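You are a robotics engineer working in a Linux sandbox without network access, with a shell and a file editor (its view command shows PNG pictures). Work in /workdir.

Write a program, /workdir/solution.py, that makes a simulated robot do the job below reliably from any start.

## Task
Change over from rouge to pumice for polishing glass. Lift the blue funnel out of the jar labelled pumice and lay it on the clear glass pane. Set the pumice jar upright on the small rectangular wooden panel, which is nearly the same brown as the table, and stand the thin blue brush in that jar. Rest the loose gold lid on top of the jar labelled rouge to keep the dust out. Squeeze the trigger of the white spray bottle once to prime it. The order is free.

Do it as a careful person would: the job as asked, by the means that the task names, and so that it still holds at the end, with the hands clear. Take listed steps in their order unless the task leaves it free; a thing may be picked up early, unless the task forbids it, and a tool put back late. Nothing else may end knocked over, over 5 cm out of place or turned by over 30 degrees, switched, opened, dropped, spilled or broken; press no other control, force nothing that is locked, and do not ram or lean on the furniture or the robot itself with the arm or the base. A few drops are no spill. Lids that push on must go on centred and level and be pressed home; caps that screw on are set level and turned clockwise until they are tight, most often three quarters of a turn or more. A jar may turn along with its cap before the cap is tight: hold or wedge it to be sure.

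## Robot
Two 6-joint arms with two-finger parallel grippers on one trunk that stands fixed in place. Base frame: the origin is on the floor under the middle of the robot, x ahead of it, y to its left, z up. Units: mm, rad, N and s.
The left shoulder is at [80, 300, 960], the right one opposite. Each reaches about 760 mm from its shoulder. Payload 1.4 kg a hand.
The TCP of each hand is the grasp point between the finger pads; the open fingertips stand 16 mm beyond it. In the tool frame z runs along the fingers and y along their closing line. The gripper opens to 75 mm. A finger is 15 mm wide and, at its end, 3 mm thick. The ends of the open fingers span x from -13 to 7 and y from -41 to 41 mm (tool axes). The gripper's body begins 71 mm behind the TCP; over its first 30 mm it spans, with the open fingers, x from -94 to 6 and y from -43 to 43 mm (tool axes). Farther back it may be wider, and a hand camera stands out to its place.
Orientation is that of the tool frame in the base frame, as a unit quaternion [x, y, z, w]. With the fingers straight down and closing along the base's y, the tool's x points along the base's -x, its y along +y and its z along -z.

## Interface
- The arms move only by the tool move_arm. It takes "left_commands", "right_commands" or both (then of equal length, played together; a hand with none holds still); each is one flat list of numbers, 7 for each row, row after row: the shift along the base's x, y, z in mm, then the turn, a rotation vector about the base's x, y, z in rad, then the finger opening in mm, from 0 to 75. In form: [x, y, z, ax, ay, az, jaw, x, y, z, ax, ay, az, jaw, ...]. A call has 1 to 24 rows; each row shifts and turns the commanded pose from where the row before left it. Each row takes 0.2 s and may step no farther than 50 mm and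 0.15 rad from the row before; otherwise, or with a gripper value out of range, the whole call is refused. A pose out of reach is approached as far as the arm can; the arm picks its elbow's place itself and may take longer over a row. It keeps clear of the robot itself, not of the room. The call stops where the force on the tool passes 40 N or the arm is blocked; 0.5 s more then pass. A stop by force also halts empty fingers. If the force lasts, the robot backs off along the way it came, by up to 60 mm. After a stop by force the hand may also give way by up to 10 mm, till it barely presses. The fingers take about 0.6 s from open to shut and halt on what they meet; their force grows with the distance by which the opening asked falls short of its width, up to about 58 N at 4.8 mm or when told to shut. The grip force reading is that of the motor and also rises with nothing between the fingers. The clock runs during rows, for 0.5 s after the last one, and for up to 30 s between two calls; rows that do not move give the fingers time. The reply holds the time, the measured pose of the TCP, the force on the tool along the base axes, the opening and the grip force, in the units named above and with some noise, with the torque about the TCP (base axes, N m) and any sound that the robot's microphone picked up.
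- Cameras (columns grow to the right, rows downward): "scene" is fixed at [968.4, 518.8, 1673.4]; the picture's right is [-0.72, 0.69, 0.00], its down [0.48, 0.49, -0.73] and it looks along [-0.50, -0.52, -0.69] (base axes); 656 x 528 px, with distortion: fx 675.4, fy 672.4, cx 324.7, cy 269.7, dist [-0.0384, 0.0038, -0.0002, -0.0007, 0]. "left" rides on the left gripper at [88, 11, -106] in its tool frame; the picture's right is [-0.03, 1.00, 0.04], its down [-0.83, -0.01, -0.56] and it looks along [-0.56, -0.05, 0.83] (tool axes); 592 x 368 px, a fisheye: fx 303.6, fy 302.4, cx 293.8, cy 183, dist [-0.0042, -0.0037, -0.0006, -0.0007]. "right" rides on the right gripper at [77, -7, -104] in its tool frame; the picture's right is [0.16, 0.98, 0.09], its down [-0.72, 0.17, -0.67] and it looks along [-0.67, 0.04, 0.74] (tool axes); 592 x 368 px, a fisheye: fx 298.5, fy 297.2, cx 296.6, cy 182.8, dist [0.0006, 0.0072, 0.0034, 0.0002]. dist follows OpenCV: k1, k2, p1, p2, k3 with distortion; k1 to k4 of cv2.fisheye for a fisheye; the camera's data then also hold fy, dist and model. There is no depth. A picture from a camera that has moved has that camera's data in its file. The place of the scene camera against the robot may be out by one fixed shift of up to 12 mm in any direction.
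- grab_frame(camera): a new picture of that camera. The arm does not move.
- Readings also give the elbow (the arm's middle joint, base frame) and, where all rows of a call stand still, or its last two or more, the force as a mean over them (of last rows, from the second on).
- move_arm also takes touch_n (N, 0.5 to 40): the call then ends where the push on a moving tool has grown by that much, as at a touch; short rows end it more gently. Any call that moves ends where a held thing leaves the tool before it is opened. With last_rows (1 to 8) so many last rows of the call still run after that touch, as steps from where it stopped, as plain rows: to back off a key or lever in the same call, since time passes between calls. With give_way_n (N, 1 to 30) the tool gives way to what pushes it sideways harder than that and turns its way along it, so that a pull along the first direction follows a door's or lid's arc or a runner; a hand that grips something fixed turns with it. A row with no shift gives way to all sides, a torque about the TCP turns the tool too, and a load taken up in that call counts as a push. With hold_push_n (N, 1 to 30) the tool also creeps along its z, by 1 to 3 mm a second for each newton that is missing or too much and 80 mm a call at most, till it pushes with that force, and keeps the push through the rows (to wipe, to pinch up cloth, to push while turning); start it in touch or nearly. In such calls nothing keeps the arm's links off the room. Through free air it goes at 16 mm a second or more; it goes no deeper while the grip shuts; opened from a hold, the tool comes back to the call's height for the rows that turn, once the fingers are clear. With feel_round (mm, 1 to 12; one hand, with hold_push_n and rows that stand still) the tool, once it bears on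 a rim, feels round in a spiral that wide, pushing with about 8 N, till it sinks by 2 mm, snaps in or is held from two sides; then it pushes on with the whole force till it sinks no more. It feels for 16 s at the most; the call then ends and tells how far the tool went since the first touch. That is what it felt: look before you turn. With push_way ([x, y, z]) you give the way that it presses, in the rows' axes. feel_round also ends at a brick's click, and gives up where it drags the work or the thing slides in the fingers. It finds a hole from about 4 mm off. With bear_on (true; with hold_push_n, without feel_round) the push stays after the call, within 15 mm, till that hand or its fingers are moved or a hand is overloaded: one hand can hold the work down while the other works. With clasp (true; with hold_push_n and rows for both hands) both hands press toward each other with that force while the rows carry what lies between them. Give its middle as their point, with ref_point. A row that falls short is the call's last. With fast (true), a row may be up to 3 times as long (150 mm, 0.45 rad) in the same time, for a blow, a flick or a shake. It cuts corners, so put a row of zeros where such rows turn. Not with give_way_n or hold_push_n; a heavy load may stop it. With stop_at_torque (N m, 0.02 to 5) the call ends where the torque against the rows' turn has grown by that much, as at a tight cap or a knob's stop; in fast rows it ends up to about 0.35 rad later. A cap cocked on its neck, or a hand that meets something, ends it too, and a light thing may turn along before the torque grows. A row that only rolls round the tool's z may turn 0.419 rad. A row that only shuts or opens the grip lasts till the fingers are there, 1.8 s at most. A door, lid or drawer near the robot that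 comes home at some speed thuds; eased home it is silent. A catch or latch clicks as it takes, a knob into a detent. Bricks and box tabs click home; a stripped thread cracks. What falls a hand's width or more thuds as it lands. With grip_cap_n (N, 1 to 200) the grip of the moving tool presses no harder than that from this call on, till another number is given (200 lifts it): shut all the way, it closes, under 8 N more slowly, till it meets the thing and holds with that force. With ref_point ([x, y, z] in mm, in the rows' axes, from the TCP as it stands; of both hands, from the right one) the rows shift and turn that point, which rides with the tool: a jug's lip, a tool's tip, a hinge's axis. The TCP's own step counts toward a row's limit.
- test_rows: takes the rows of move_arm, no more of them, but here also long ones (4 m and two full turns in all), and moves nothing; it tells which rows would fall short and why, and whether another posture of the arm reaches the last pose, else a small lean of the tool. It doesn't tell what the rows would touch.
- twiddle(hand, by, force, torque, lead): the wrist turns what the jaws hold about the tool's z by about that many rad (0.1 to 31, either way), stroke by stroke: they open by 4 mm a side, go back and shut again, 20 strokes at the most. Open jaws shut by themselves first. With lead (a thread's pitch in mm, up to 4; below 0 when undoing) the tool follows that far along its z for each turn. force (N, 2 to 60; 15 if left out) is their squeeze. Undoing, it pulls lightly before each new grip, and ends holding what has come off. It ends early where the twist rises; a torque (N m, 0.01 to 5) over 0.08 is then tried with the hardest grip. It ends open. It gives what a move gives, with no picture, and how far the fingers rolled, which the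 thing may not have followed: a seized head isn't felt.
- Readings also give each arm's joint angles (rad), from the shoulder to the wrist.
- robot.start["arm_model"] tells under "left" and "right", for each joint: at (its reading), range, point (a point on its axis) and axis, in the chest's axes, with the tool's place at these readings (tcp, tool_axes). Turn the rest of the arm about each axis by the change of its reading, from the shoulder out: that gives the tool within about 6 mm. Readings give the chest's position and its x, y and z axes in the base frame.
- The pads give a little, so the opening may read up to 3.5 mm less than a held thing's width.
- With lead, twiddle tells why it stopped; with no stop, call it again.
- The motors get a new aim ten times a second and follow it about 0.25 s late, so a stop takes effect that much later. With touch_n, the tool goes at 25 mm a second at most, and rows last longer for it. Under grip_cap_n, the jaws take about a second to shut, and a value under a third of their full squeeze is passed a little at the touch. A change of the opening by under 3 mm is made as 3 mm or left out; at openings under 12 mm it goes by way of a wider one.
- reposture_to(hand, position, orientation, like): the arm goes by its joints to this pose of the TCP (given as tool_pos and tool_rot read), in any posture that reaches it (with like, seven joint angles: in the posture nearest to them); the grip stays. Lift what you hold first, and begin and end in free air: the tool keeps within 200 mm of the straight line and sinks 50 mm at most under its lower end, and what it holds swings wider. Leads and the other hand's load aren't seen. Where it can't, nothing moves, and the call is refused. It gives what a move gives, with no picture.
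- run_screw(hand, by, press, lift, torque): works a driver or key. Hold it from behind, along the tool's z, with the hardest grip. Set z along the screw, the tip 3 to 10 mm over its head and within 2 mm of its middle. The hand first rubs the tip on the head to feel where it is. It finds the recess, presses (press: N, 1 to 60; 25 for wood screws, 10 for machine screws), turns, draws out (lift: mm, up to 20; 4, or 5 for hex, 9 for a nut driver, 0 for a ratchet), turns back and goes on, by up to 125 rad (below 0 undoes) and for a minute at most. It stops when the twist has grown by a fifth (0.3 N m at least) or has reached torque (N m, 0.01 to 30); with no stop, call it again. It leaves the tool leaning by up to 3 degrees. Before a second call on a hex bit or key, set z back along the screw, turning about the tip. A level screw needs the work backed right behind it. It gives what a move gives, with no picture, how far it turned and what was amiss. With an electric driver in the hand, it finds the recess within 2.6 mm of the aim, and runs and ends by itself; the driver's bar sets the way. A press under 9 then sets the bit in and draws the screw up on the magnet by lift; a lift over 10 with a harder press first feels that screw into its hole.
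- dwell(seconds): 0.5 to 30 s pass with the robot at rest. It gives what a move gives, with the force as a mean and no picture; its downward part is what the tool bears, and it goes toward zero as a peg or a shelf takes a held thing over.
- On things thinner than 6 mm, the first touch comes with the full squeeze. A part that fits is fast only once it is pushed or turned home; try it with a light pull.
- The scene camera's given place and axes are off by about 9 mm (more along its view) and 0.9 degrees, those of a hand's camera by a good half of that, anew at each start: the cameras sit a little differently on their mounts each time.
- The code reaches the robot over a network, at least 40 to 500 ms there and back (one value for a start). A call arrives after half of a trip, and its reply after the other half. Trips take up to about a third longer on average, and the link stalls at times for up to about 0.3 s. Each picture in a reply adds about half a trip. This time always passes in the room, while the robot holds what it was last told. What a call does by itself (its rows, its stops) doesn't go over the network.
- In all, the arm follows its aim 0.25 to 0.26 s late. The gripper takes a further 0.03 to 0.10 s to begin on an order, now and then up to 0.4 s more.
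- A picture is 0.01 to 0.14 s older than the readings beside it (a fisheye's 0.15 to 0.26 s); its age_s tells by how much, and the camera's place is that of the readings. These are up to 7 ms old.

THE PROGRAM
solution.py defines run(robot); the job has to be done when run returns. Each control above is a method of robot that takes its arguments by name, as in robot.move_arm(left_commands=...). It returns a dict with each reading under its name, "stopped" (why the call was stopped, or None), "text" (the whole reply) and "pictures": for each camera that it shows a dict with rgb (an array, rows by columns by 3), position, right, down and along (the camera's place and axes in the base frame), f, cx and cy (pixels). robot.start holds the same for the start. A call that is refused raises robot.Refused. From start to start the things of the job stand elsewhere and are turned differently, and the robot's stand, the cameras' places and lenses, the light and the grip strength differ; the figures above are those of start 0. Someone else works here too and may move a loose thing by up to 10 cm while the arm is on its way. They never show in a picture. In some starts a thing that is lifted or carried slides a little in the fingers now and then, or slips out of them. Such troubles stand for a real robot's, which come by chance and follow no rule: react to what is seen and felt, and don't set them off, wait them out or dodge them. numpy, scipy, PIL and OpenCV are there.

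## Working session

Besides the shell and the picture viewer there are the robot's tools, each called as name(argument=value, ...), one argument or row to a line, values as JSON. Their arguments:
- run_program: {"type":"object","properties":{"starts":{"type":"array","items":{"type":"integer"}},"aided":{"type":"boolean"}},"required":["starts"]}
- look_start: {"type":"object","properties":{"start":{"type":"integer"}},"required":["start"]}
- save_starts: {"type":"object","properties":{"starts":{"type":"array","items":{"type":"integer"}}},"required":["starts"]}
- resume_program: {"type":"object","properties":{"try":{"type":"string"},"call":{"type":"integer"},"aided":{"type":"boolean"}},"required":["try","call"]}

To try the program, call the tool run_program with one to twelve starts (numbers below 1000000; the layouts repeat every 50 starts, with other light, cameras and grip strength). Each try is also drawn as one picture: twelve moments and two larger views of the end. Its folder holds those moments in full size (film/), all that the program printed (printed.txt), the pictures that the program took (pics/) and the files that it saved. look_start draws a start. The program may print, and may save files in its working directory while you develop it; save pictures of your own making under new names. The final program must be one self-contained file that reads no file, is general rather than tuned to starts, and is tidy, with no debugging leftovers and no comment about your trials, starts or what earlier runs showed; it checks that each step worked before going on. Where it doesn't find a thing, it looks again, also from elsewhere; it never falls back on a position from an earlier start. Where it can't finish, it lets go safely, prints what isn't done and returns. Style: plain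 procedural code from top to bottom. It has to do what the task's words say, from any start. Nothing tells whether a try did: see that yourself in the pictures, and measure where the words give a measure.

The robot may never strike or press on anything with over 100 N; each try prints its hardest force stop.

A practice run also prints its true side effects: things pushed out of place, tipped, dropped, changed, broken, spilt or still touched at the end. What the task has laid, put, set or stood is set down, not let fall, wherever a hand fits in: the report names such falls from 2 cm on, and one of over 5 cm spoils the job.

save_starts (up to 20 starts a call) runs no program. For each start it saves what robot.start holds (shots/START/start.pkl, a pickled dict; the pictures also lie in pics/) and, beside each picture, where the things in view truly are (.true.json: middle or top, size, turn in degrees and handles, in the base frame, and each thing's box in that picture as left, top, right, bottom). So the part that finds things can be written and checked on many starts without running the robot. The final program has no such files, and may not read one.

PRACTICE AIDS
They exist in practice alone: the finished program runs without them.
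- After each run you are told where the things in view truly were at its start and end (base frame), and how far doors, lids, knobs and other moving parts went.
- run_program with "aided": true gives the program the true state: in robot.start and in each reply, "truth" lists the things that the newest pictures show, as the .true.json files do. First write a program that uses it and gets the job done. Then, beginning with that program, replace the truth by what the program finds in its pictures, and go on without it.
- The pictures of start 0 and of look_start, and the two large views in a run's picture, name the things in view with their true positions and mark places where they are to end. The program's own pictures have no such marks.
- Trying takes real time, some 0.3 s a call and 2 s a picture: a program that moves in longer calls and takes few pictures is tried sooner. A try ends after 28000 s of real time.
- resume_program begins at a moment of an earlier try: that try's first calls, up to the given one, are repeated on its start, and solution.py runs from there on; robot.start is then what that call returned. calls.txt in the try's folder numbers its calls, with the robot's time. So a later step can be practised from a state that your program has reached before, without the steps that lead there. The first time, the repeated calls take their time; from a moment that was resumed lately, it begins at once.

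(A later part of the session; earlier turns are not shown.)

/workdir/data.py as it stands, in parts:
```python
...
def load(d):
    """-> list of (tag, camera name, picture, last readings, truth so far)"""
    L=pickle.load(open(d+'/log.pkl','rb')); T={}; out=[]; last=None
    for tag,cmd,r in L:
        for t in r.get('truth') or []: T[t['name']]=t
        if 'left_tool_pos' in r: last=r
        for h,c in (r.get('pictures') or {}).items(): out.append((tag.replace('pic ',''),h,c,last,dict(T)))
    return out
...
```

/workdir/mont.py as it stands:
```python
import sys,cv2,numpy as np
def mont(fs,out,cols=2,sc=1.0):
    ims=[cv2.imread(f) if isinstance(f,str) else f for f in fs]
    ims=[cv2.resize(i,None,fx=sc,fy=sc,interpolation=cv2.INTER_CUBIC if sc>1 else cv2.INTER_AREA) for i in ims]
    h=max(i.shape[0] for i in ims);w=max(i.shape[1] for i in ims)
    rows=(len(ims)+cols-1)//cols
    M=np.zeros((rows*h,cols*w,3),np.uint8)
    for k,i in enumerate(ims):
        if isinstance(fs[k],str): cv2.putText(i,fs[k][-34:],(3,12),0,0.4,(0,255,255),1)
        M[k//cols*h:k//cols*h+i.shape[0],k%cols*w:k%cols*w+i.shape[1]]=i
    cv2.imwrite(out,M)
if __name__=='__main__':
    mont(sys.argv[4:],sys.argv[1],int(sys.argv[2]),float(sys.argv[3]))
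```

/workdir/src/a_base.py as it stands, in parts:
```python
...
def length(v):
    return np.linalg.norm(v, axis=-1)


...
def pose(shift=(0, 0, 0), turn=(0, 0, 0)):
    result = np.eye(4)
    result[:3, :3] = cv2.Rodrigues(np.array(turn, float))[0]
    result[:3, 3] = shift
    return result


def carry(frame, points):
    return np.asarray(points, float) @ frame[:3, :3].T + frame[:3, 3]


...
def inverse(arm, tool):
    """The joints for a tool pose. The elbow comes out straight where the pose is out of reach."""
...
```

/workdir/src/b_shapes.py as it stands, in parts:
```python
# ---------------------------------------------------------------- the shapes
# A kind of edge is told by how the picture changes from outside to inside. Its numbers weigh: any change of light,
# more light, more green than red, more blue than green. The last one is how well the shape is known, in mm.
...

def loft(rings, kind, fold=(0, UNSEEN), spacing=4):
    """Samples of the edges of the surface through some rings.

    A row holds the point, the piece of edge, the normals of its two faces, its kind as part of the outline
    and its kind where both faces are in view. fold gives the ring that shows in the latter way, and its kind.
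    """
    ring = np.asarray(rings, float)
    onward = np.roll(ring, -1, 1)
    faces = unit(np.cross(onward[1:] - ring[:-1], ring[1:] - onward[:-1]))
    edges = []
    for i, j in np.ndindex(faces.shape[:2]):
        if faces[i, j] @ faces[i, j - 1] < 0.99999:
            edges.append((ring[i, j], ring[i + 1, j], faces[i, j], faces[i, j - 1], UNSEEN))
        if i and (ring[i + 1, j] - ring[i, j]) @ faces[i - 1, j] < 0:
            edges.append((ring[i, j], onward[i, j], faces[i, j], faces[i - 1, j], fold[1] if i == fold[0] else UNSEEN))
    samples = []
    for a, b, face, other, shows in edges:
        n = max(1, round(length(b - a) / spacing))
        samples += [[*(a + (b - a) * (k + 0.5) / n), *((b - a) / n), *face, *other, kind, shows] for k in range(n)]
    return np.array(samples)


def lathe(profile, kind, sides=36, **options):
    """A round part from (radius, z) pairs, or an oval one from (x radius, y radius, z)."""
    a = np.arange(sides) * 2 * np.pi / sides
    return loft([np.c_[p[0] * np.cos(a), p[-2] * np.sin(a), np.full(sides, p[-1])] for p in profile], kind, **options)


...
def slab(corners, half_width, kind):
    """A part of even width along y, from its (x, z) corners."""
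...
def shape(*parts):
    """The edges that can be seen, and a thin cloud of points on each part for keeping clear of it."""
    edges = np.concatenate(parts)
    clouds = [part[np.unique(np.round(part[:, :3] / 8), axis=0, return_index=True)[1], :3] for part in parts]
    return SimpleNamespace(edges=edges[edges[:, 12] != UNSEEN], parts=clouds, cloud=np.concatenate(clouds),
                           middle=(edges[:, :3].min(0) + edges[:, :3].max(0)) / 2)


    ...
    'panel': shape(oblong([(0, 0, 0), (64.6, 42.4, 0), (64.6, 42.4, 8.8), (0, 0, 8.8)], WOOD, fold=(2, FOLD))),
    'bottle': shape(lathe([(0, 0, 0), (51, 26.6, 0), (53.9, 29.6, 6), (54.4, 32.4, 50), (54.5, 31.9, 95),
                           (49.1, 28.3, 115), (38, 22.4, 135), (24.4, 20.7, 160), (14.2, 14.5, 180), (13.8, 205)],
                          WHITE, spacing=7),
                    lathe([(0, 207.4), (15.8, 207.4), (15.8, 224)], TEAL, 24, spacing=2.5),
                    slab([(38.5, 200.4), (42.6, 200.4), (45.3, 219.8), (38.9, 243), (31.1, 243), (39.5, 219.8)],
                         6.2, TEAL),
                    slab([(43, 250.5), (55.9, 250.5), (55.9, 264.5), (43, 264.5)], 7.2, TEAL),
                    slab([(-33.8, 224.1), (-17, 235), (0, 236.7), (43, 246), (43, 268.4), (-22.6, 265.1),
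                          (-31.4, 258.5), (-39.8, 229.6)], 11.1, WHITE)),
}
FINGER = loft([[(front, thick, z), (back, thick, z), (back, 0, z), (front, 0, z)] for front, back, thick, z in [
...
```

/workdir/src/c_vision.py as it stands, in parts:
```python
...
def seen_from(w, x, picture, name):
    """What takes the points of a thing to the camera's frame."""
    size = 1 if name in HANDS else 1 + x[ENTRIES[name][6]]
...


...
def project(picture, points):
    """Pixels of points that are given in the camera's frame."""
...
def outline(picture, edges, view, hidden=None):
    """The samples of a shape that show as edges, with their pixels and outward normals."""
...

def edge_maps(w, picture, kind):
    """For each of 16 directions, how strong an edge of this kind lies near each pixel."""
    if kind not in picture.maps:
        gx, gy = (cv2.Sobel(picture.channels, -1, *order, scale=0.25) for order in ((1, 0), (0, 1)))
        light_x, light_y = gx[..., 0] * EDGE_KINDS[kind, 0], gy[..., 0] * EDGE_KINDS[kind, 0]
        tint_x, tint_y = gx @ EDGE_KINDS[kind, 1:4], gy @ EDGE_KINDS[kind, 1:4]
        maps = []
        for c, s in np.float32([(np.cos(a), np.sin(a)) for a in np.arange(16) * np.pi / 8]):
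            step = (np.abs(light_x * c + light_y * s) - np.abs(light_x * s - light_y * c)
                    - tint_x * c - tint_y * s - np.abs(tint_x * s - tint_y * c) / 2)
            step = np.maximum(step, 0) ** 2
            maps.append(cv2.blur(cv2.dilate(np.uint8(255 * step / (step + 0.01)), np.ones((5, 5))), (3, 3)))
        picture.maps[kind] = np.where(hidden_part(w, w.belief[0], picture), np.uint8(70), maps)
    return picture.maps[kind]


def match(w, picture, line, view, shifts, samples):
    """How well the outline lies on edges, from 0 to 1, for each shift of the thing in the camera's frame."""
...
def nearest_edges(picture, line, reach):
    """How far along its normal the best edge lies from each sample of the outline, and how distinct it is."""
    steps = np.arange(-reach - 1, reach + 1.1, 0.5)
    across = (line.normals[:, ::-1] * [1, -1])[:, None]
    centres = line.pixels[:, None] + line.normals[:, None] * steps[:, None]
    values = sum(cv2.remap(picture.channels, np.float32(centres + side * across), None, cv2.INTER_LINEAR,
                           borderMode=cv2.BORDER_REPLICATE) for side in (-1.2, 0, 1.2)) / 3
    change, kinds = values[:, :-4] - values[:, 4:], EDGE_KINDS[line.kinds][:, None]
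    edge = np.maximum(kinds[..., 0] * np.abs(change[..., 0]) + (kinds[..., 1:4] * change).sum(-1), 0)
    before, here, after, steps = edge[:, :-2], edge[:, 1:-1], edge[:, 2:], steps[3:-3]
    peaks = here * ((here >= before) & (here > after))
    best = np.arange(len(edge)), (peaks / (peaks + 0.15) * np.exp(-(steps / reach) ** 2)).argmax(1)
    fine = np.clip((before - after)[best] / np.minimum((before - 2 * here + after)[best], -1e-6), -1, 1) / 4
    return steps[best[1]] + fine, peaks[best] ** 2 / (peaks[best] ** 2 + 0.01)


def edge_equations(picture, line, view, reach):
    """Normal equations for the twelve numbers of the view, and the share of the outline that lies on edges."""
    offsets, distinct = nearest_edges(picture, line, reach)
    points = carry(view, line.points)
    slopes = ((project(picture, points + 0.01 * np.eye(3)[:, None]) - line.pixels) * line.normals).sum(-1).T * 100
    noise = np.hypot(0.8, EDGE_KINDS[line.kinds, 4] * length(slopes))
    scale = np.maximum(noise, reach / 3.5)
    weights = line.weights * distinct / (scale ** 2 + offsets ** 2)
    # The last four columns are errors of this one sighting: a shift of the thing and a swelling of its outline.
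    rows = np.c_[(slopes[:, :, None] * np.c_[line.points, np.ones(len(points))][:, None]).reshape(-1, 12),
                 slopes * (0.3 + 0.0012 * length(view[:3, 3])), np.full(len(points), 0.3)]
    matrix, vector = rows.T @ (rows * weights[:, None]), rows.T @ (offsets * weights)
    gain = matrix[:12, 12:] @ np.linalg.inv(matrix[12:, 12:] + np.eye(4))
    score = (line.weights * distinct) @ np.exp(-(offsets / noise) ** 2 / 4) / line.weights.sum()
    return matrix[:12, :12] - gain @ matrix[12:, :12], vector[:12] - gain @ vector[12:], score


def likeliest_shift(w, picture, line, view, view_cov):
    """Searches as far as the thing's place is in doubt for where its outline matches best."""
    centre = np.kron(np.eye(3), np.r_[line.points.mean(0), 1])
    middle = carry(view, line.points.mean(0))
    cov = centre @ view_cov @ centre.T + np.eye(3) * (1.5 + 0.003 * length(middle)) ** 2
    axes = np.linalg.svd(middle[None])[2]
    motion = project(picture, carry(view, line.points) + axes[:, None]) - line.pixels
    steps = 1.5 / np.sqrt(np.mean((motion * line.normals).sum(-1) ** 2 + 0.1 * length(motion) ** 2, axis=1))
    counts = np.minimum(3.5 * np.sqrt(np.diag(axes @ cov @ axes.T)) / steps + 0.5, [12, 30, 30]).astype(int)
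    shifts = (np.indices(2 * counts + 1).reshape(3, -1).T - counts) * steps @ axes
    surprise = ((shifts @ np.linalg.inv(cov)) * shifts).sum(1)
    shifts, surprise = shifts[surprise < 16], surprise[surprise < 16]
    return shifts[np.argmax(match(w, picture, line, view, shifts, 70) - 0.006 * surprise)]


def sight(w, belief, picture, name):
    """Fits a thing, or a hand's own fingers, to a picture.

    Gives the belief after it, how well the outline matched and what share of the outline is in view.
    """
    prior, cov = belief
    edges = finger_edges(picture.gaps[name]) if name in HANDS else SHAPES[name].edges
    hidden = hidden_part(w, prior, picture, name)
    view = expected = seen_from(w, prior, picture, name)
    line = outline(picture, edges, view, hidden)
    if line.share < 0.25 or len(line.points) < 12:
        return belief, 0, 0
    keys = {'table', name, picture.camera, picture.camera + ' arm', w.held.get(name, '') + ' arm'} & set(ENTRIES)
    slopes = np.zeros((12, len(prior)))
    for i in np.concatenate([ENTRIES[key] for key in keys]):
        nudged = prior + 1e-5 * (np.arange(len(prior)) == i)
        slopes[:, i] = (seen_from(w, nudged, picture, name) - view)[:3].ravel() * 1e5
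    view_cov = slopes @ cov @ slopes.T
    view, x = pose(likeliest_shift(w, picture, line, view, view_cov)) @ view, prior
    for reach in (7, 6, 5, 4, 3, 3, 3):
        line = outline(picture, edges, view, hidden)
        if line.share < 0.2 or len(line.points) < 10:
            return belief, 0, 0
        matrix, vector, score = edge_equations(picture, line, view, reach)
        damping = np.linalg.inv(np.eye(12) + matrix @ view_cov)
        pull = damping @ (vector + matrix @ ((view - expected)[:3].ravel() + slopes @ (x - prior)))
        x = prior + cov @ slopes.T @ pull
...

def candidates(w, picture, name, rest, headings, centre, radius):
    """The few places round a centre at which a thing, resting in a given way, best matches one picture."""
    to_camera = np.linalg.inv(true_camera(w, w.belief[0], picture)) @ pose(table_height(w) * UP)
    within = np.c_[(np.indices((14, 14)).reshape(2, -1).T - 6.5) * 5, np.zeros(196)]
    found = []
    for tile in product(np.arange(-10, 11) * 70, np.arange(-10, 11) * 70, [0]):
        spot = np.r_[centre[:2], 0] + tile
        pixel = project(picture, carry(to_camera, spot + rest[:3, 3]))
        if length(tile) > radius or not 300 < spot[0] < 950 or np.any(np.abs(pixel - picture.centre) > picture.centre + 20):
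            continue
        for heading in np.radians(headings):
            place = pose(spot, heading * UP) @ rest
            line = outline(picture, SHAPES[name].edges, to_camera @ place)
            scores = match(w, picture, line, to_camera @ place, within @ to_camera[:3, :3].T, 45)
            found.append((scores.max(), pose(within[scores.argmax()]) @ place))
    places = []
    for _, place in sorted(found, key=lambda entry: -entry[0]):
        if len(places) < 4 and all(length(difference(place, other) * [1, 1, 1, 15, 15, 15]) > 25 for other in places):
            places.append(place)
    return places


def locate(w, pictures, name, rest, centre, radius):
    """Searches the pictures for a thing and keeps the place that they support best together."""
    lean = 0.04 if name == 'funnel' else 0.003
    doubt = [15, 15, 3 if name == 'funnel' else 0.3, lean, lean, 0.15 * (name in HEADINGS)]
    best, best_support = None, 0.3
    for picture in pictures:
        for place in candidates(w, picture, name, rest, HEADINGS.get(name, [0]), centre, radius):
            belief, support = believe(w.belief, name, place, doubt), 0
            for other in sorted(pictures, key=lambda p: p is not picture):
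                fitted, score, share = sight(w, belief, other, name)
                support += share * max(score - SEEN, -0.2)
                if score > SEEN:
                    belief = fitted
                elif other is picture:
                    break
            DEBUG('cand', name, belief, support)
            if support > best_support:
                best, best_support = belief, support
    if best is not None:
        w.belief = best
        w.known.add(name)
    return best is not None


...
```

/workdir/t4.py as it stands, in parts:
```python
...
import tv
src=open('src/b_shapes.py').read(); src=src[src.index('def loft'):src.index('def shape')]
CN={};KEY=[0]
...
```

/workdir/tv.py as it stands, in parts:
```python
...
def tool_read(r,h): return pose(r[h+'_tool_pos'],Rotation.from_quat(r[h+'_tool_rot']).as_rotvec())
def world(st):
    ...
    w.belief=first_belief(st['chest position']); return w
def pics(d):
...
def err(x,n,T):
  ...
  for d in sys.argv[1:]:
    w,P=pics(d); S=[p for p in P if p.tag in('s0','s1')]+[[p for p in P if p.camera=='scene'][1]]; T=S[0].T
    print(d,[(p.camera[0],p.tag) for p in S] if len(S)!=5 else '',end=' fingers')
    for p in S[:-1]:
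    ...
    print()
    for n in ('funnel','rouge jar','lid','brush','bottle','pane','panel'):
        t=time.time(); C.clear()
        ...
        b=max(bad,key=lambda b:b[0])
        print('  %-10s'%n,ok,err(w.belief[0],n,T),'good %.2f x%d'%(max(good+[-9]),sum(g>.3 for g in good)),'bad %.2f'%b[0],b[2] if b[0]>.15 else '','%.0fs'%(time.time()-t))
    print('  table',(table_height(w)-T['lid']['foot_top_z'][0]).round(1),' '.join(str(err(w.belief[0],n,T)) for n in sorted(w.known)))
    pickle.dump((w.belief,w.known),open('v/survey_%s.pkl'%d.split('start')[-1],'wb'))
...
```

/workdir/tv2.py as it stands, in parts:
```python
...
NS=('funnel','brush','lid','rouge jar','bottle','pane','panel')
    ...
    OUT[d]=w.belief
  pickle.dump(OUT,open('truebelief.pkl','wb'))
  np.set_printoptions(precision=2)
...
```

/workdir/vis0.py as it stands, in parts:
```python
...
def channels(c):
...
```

```bash
cd /workdir && python3 - <<'E'
s=open('src/b_shapes.py').read()
a=s.index("# A kind of edge"); b=s.index("def loft")
s=s[:a]+'''# A kind of edge is told by how the picture changes from outside to inside, and by the colour inside.
# Columns 0 to 3 weigh the change: of light either way, to more light, to green from red, to blue from green.
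# Columns 4 to 6 weigh the same two tints inside, plus a constant. Column 7 is how well the shape is known.

BLUE, GOLD, FOLD, GREEN, TEAL, WHITE, WOOD, GREY, GLASS, UNSEEN = range(10)
EDGE_KINDS = np.float32([[0.3, 0, 0.4, 1, 0, 25, 2, 0.2],
                         [0.6, 0.1, 0.6, -1.2, 0, -18, -3.6, 0.1],
                         [0.8, 0.2, 0, 0, 0, 0, 9, 0.4],
                         [0.15, 0, 1.5, 0, 20, -20, 3, 0.5],
                         [0.3, 0, 1, 0, 15, 0, 2, 0.4],
                         [0.4, 0.4, 0.5, 0, 10, 10, 7, 1],
                         [1.6, 0, 0, 0, -24, 12, -1.8, 0.3],
                         [0.6, -0.2, 0.6, 0, 0, 0, 9, 0.1],
                         [1, 0, 0.3, 0, 0, 0, 9, 1.5]])


'''+s[b:]
a=s.index("    'brush'"); b=s.index("    'pane'")
s=s[:a]+'''    # Only the ends of the handle and the ferrule tell where the brush lies along its length, so they count manifold.
    'brush': shape(lathe([(2.3, -112.3), (3.3, -70), (4.1, -25), (5, 20), (4.2, 52)], BLUE, 12),
                   lathe([(0, -112.3), (2.3, -112.3), (2.3, -112.2)], BLUE, 8).repeat(7, 0),
                   lathe([(4.2, 52), (4.2, 52.1), (0, 52.1)], BLUE, 8).repeat(7, 0),
                   lathe([(3.9, 54), (3.3, 80)], WHITE, 12).repeat(2, 0),
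                   lathe([(3.3, 80), (4, 92), (1, 112)], UNSEEN, 12)),
'''+s[b:]
a=s.index("    'bottle'"); b=s.index("}\nFINGER")
s=s[:a]+'''    'bottle': shape(lathe([(0, 0, 0), (51, 26.6, 0), (53.9, 29.6, 6), (54.4, 32.4, 50), (54.5, 31.9, 95),
                           (48.6, 29, 114), (37.6, 23.5, 134), (25.9, 21, 156)], WHITE, spacing=7),
                    lathe([(25.9, 21, 156), (17.4, 171), (13.9, 183), (13.9, 203)], WHITE, spacing=7),
                    lathe([(15.75, 205.2), (15.8, 205.4), (15.8, 221.5)], TEAL, 24, spacing=2.5, fold=(1, TEAL)),
                    slab([(38.9, 199), (42.8, 199), (45.8, 218.2), (39.8, 239.5), (31.3, 239.5), (40.5, 218.2)],
                         6.1, TEAL),
                    slab([(43.4, 248.8), (56.4, 248.8), (56.4, 264.2), (43.4, 264.2)], 6.7, TEAL),
                    slab([(-33.6, 222.4), (-15.1, 233.8), (10, 235.7), (43.4, 245), (43.4, 267), (-22.4, 263.5),
                          (-31.4, 256.8), (-39.7, 227.6)], 10.8, WHITE)),
'''+s[b:]
open('src/b_shapes.py','w').write(s)

s=open('src/c_vision.py').read()
s=s.replace("def edge_maps(",'''def colour_fit(kinds, channels):
    return 0.3 + 0.7 / (1 + np.exp(-np.clip((kinds[..., 4:6] * channels[..., 1:]).sum(-1) + kinds[..., 6], -9, 9)))


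def edge_maps(''')
s=s.replace("        maps = []\n","        colour = 255 * cv2.dilate(colour_fit(EDGE_KINDS[kind], picture.channels), np.ones((3, 3)))\n        maps = []\n").replace("np.uint8(255 * step","np.uint8(colour * step")
s=s.replace("    return steps[best[1]] + fine, peaks[best] ** 2 / (peaks[best] ** 2 + 0.01)","    colour = colour_fit(kinds[:, 0], values[best])\n    return steps[best[1]] + fine, colour * peaks[best] ** 2 / (peaks[best] ** 2 + 0.01)")
s=s.replace("EDGE_KINDS[line.kinds, 4] *","EDGE_KINDS[line.kinds, 7] *")
s=s.replace("def likeliest_shift(","def likely_shifts(").replace("for where its outline matches best.","for the few shifts at which its outline matches best.")
s=s.replace("""    return shifts[np.argmax(match(w, picture, line, view, shifts, 70) - 0.006 * surprise)]
""","""    scores = match(w, picture, line, view, shifts, 70) - 0.006 * surprise
    enough, chosen = scores.max() - 0.12, []
    while len(chosen) < 4 and scores.max() > enough:
        chosen.append(shifts[scores.argmax()])
        scores[length((shifts - chosen[-1]) @ axes.T / steps) < 2.5] = -1
    return chosen
""")
a=s.index("    view, x = pose(likeliest"); b=s.index("def candidates")
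s=s[:a]+'''    best = belief, 0, line.share
    for shift in likely_shifts(w, picture, line, first_view, view_cov):
        x, expected, view = prior, first_view, pose(shift) @ first_view
        for reach in (7, 6, 5, 4, 3, 3, 3):
            line = outline(picture, edges, view, hidden)
            if line.share < 0.2 or len(line.points) < 10:
                break
            matrix, vector, score = edge_equations(picture, line, view, reach)
            damping = np.linalg.inv(np.eye(12) + matrix @ view_cov)
            pull = damping @ (vector + matrix @ ((view - expected)[:3].ravel() + slopes @ (x - prior)))
            x = prior + cov @ (slopes.T @ pull)
            view = expected = seen_from(w, x, picture, name)
        else:
            score -= 0.006 * max(pull @ view_cov @ pull - 6, 0)
            if score > best[1]:
                shrink = cov @ slopes.T @ damping @ matrix @ (slopes @ cov)
                best = (x, cov - (shrink + shrink.T) / 2), score, line.share
    return best


'''+s[b:]
s=s.replace("""    view = expected = seen_from(w, prior, picture, name)
    line = outline(picture, edges, view, hidden)""","""    first_view = seen_from(w, prior, picture, name)
    line = outline(picture, edges, first_view, hidden)""").replace("name) - view)[:3]","name) - first_view)[:3]")
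s=s.replace("""        if length(tile) > radius or not 300 < spot[0] < 950 or np.any(np.abs(pixel - picture.centre) > picture.centre + 20):
""","""        in_reach = spot[0] > 300 and min(length((spot - arm.base)[:2]) for arm in w.arms.values()) < 830
        if length(tile) > radius or not in_reach or np.any(np.abs(pixel - picture.centre) > picture.centre + 20):
""")
s=s.replace("    best, best_support = None, 0.3\n","    best, best_support = None, 0.3\n")
open('src/c_vision.py','w').write(s)
s=open('tv.py').read()
s=s.replace("if p.tag in('s0','s1')]","if p.tag in('s0','s1','s2')]").replace("len(S)!=5","len(S)!=7").replace("('funnel','rouge jar','lid','brush','bottle','pane','panel')","('funnel','lid','brush','bottle','rouge jar','pane','panel')")
s=s.replace("print('  %-10s'%n,ok,err(w.belief[0],n,T),'good %.2f x%d'%(max(good+[-9]),sum(g>.3 for g in good)),'bad %.2f'%b[0],b[2] if b[0]>.15 else '','%.0fs'%(time.time()-t))","print(' ',n[:5],'%.1fx%d'%(max(good+[-9]),sum(g>.3 for g in good)),'bad %.1f %s'%(b[0],b[2]) if b[0]>.25 else '',end='')")
s=s.replace("print('  table'","print('\\n  table'")
open('tv.py','w').write(s)
E
cat > sv.sh <<'E'
export OMP_NUM_THREADS=1; python3 tv.py runs/004_start{1,2,3,4} > v/o1.txt 2>&1 & python3 tv.py runs/004_start{5,6,9,13} > v/o2.txt 2>&1; wait; cat v/o1.txt v/o2.txt
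E
time bash sv.sh
```

```text
runs/004_start1  fingers 0.89 0.65 0.83 0.88 0.76 0.75
  funne 2.2x11 bad 1.1 [-22.  24.   0.]  lid 2.8x7 bad 0.4 [517. 551.   0.]  brush 2.3x9 bad 1.1 [   4.   31. -179.]  bottl 1.1x6 bad 0.7 [   0.   -0. -179.]  rouge 2.0x7 bad 0.3 [ 401. -336.    0.]  pane 1.4x9   panel 1.9x3 bad 0.5 [340. 185. -15.]
  table 3.4 [ 0.5 -0.4  0.4] [-1.3  0.4  0.6] [-0.3  0.9  0. ] [-1.2  1.4  0. ] [-1.5  0.7 -0.4] [-1.2  0.7 -0.3] [-2.2  1.2  0. ]
runs/004_start2  fingers 0.89 0.76 0.80 0.87 0.77 0.71
  funne 1.8x12 bad 0.4 [ 53. -49.   0.]  lid 2.6x6 bad 0.7 [377. 758.   0.]  brush 2.1x7 bad 0.9 [  3. -28. 179.]  bottl 1.4x8 bad 0.6 [ -5.  -3. 179.]  rouge 0.8x3 bad 0.8 [ 369. -330.    0.]  pane 1.5x8 bad 0.3 [13. 17. 90.]  panel 2.4x5 bad 0.6 [206.  53. -60.]
  table 3.7 [-4.2 -4.7 -1.6] [-2.  -3.  -1.5] [-2.9 -3.5  0. ] [-4.3 -1.2  0. ] [-5.2 -3.7 -0.3] [-3.3 -4.  -0.1] [ 371.  -331.3    0. ]
runs/004_start3  fingers 0.87 0.71 0.68 0.72 0.77 0.76
  funne 2.6x14   lid 2.5x6   brush 1.5x9 bad 0.8 [ 27.  -2. 180.]  bottl 1.4x9 bad 0.6 [ -1.   5. 178.]  rouge 1.7x5   pane 0.5x4   panel 1.2x3 bad 0.5 [  69. -719.  -36.]
  table 2.2 [-1.2  2.9 -0.8] [-2.9  3.3  0. ] [-4.9  4.5  0. ] [-2.4  5.6  0. ] [-5.4  6.3  0.3] [-6.7  4.8  0.1] [-4.6  4.5  0. ]
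runs/004_start4  fingers 0.84 0.69 0.77 0.88 0.76 0.67
  funne 2.4x9   lid 2.8x8 bad 0.5 [293. 878.   0.]  brush 3.0x6 bad 1.7 [-34.  -2. 179.]  bottl 1.7x12 bad 0.7 [  -7.    0. -178.]  rouge 2.4x7   pane 1.6x6   panel 1.9x4 bad 0.9 [156. 156.  -8.]
  table -1.7 [-6.3 -0.7  0.1] [-3.9 -1.3 -0.8] [-3.5 -1.3  0. ] [-4.2  1.6  0. ] [-5.6 -2.4 -0.1] [-4.2 -2.3 -0.4] [-3.6  0.6  0. ]
runs/004_start5  fingers 0.87 0.69 0.79 0.88 0.74 0.64
  funne 2.8x13   lid 2.4x3 bad 1.2 [199. 943.   0.]  brush 2.6x7 bad 1.4 [-11. -25. 179.]  bottl 1.4x8 bad 0.9 [  0.  -2. 179.]  rouge 2.5x7 bad 0.6 [ 501. -248.    0.]  pane 2.1x5   panel 2.5x7 bad 0.3 [ 203. -715.    4.]
  table -1.0 [ 0.8 -2.2 -0.2] [-2.1 -1.5 -0.5] [-1.5 -1.7  0. ] [-1.2 -0.5  0. ] [-3.9 -0.4 -0.1] [-3.5 -1.7  0.4] [-1.1 -0.5  0. ]
runs/004_start6  fingers 0.91 0.73 0.84 0.85 0.77 0.57
  funne 1.9x11 bad 1.6 [-22.  -9.   0.]  lid 2.4x6 bad 0.7 [411. 757.   0.]  brush 2.6x8 bad 1.4 [-15. -24. 180.]  bottl 1.3x8 bad 0.4 [  -5.    1. -176.]  rouge 1.2x5   pane 0.8x7   panel 2.4x4 bad 0.5 [184.  97.  65.]
  table 1.8 [-4.2  2.3  0.9] [-3.3  2.2 -0.7] [-3.4  1.7  0. ] [-2.1  3.7  0. ] [-4.4  2.3  0.3] [-4.8  0.7  0.1] [-3.9  2.3  0. ]
runs/004_start9  fingers 0.92 0.73 0.83 0.89 0.79 0.64
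  funne 2.7x10 bad 1.4 [-33.  14.   0.]  lid 2.4x5 bad 0.9 [367. 755.   0.]  brush 2.8x9 bad 1.3 [-12. -27. 180.]  bottl 1.2x7 bad 0.6 [  -6.    3. -179.]  rouge 1.7x6 bad 0.4 [ 448. -268.    0.]  pane 1.5x3   panel 2.2x4 bad 0.5 [212. 115. -35.]
  table 0.7 [-5.3  2.3 -0.1] [-6.6  0.8 -0.6] [-7.6  1.8  0. ] [-3.6  4.2  0. ] [-8.7  4.4  0.5] [-8.5  0.8 -0.3] [-5.3  3.8  0. ]
runs/004_start13  fingers 0.87 0.74 0.86 0.86 0.79 0.73
  funne 2.2x16   lid 3.0x7 bad 0.5 [452. 587.   0.]  brush 2.5x7 bad 1.2 [   3.   26. -180.]  bottl 1.5x10 bad 0.7 [ -6.  -7. 174.]  rouge 1.6x5 bad 0.3 [ 445. -406.    0.]  pane 1.5x5   panel 2.8x6 bad 0.8 [224. 127.  66.]
  table 4.1 [-4.9 -6.8 -1.8] [-0.2 -3.7 -0.2] [-1.5 -5.3  0. ] [-4.7 -2.5  0. ] [-1.3 -6.8 -0.2] [ 0.4 -6.1 -0.2] [-1.4 -3.2  0. ]
real	5m9.855s
user	10m6.547s
sys	0m0.786s
```

```bash
cd /workdir && cat > t3.py <<'E'
from tv2 import *
B=pickle.load(open('truebelief.pkl','rb')); ims=[]
for d,n in (('2','rouge jar'),('6','rouge jar'),('3','pane'),('6','pane')):
    d='runs/004_start'+d; w,P=pics(d); w.belief=B[d]; w.known=set(NS)
    for p in [p for p in P if p.tag in('s0','s1','s2')]+[[p for p in P if p.camera=='scene'][0]]:
        b,s,sh=sight(w,w.belief,p,n)
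        c=project(p,carry(seen_from(w,w.belief[0],p,n),SHAPES[n].middle)); r=70 if n!='pane' else 140
        im=cv2.resize(cv2.getRectSubPix(p.rgb[...,::-1].copy(),(r,r),tuple(map(float,c))),(280,280),interpolation=cv2.INTER_CUBIC)
        if p.camera!='scene': im=im[::-1,::-1].copy()
        cv2.putText(im,'%.2f %.2f'%(s,sh),(4,16),0,.6,(0,255,0),2); ims.append(im)
mont(ims,'v/a.png',7)
E
python3 t3.py
```

```text
(no output)
```

View /workdir/v/a.png

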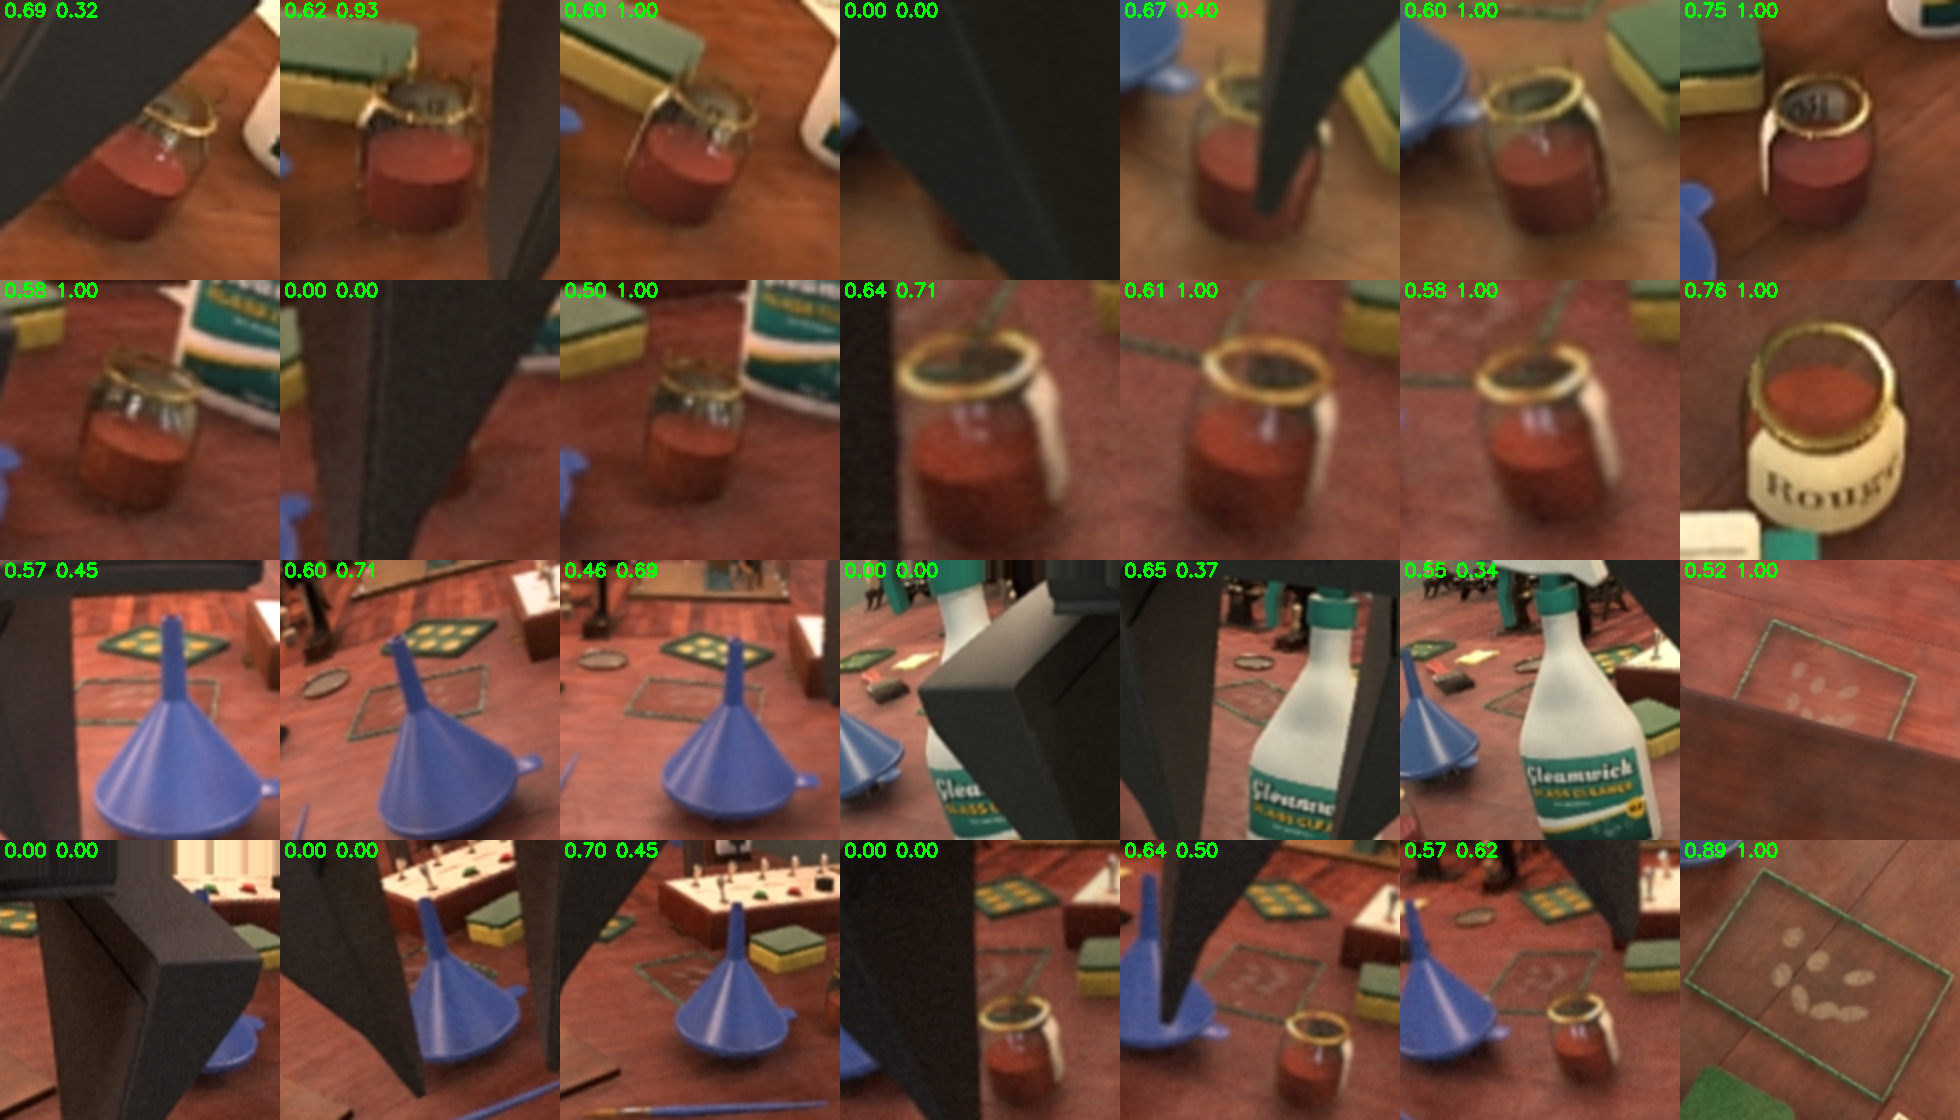

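```bash
cd /workdir
python3 - <<'E'
from tv import *
np.set_printoptions(precision=2)
for s in range(20):
    st=pickle.load(open('shots/%d/start.pkl'%s,'rb')); w=world(st)
    o=[(h[0],np.round(st[h+'_tool_pos']),inverse(w.arms[h],tool_read(st,h)),st[h+'_finger_gap']) for h in HANDS if abs(st[h+'_tool_pos'][0]-303)>15 or abs(abs(st[h+'_tool_pos'][1])-300)>15 or abs(st[h+'_tool_pos'][2]-884)>15]
    if o: print(s,*[x for k in o for x in k])
E
grep -n "def \|^SEEN" src/c_vision.py | tr '\n' ' '
```

```text
1 r [ 238. -461. 1034.] [-0.63  0.02  1.35  1.77  0.01 -0.63] 75.0
5 l [ 238.  461. 1034.] [ 0.63  0.02  1.34  1.77 -0.01  0.63] 75.1
6 l [398. 297. 885.] [-0.01  0.46  1.39  1.28 -0.01  0.  ] 75.1
10 r [ 301. -245.  884.] [ 0.19  0.13  1.83  1.17 -0.01  0.19] 75.1
12 r [ 396. -303.  884.] [-0.    0.47  1.39  1.29 -0.01 -0.  ] 75.0
17 l [400. 301. 889.] [ 0.01  0.46  1.38  1.28 -0.01  0.01] 75.0
18:def first_belief(chest): 26:def believe(belief, name, place, doubt): 35:def loosen(w, name, doubt): 40:def true_tool(w, x, hand, joints): 45:def own_place(x, name): 50:def true_place(w, x, name, joints): 58:def where(w, name): 63:def table_height(w): 67:def true_camera(w, x, picture): 73:def seen_from(w, x, picture, name): 79:def arm_balls(w, hand, joints, gap): 96:def given_camera(data): 102:def take_picture(w, camera): 114:def project(picture, points): 131:def nearest_pixel(picture, pixels): 135:def hidden_part(w, x, picture, name=None): 162:def outline(picture, edges, view, hidden=None): 180:def colour_fit(kinds, channels): 184:def edge_maps(w, picture, kind): 201:def match(w, picture, line, view, shifts, samples): 215:def nearest_edges(picture, line, reach): 232:def edge_equations(picture, line, view, reach): 249:def likely_shifts(w, picture, line, view, view_cov): 269:def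 sight(w, belief, picture, name): 307:def candidates(w, picture, name, rest, headings, centre, radius): 330:def locate(w, pictures, name, rest, centre, radius): 354:SEEN = 0.4 
```

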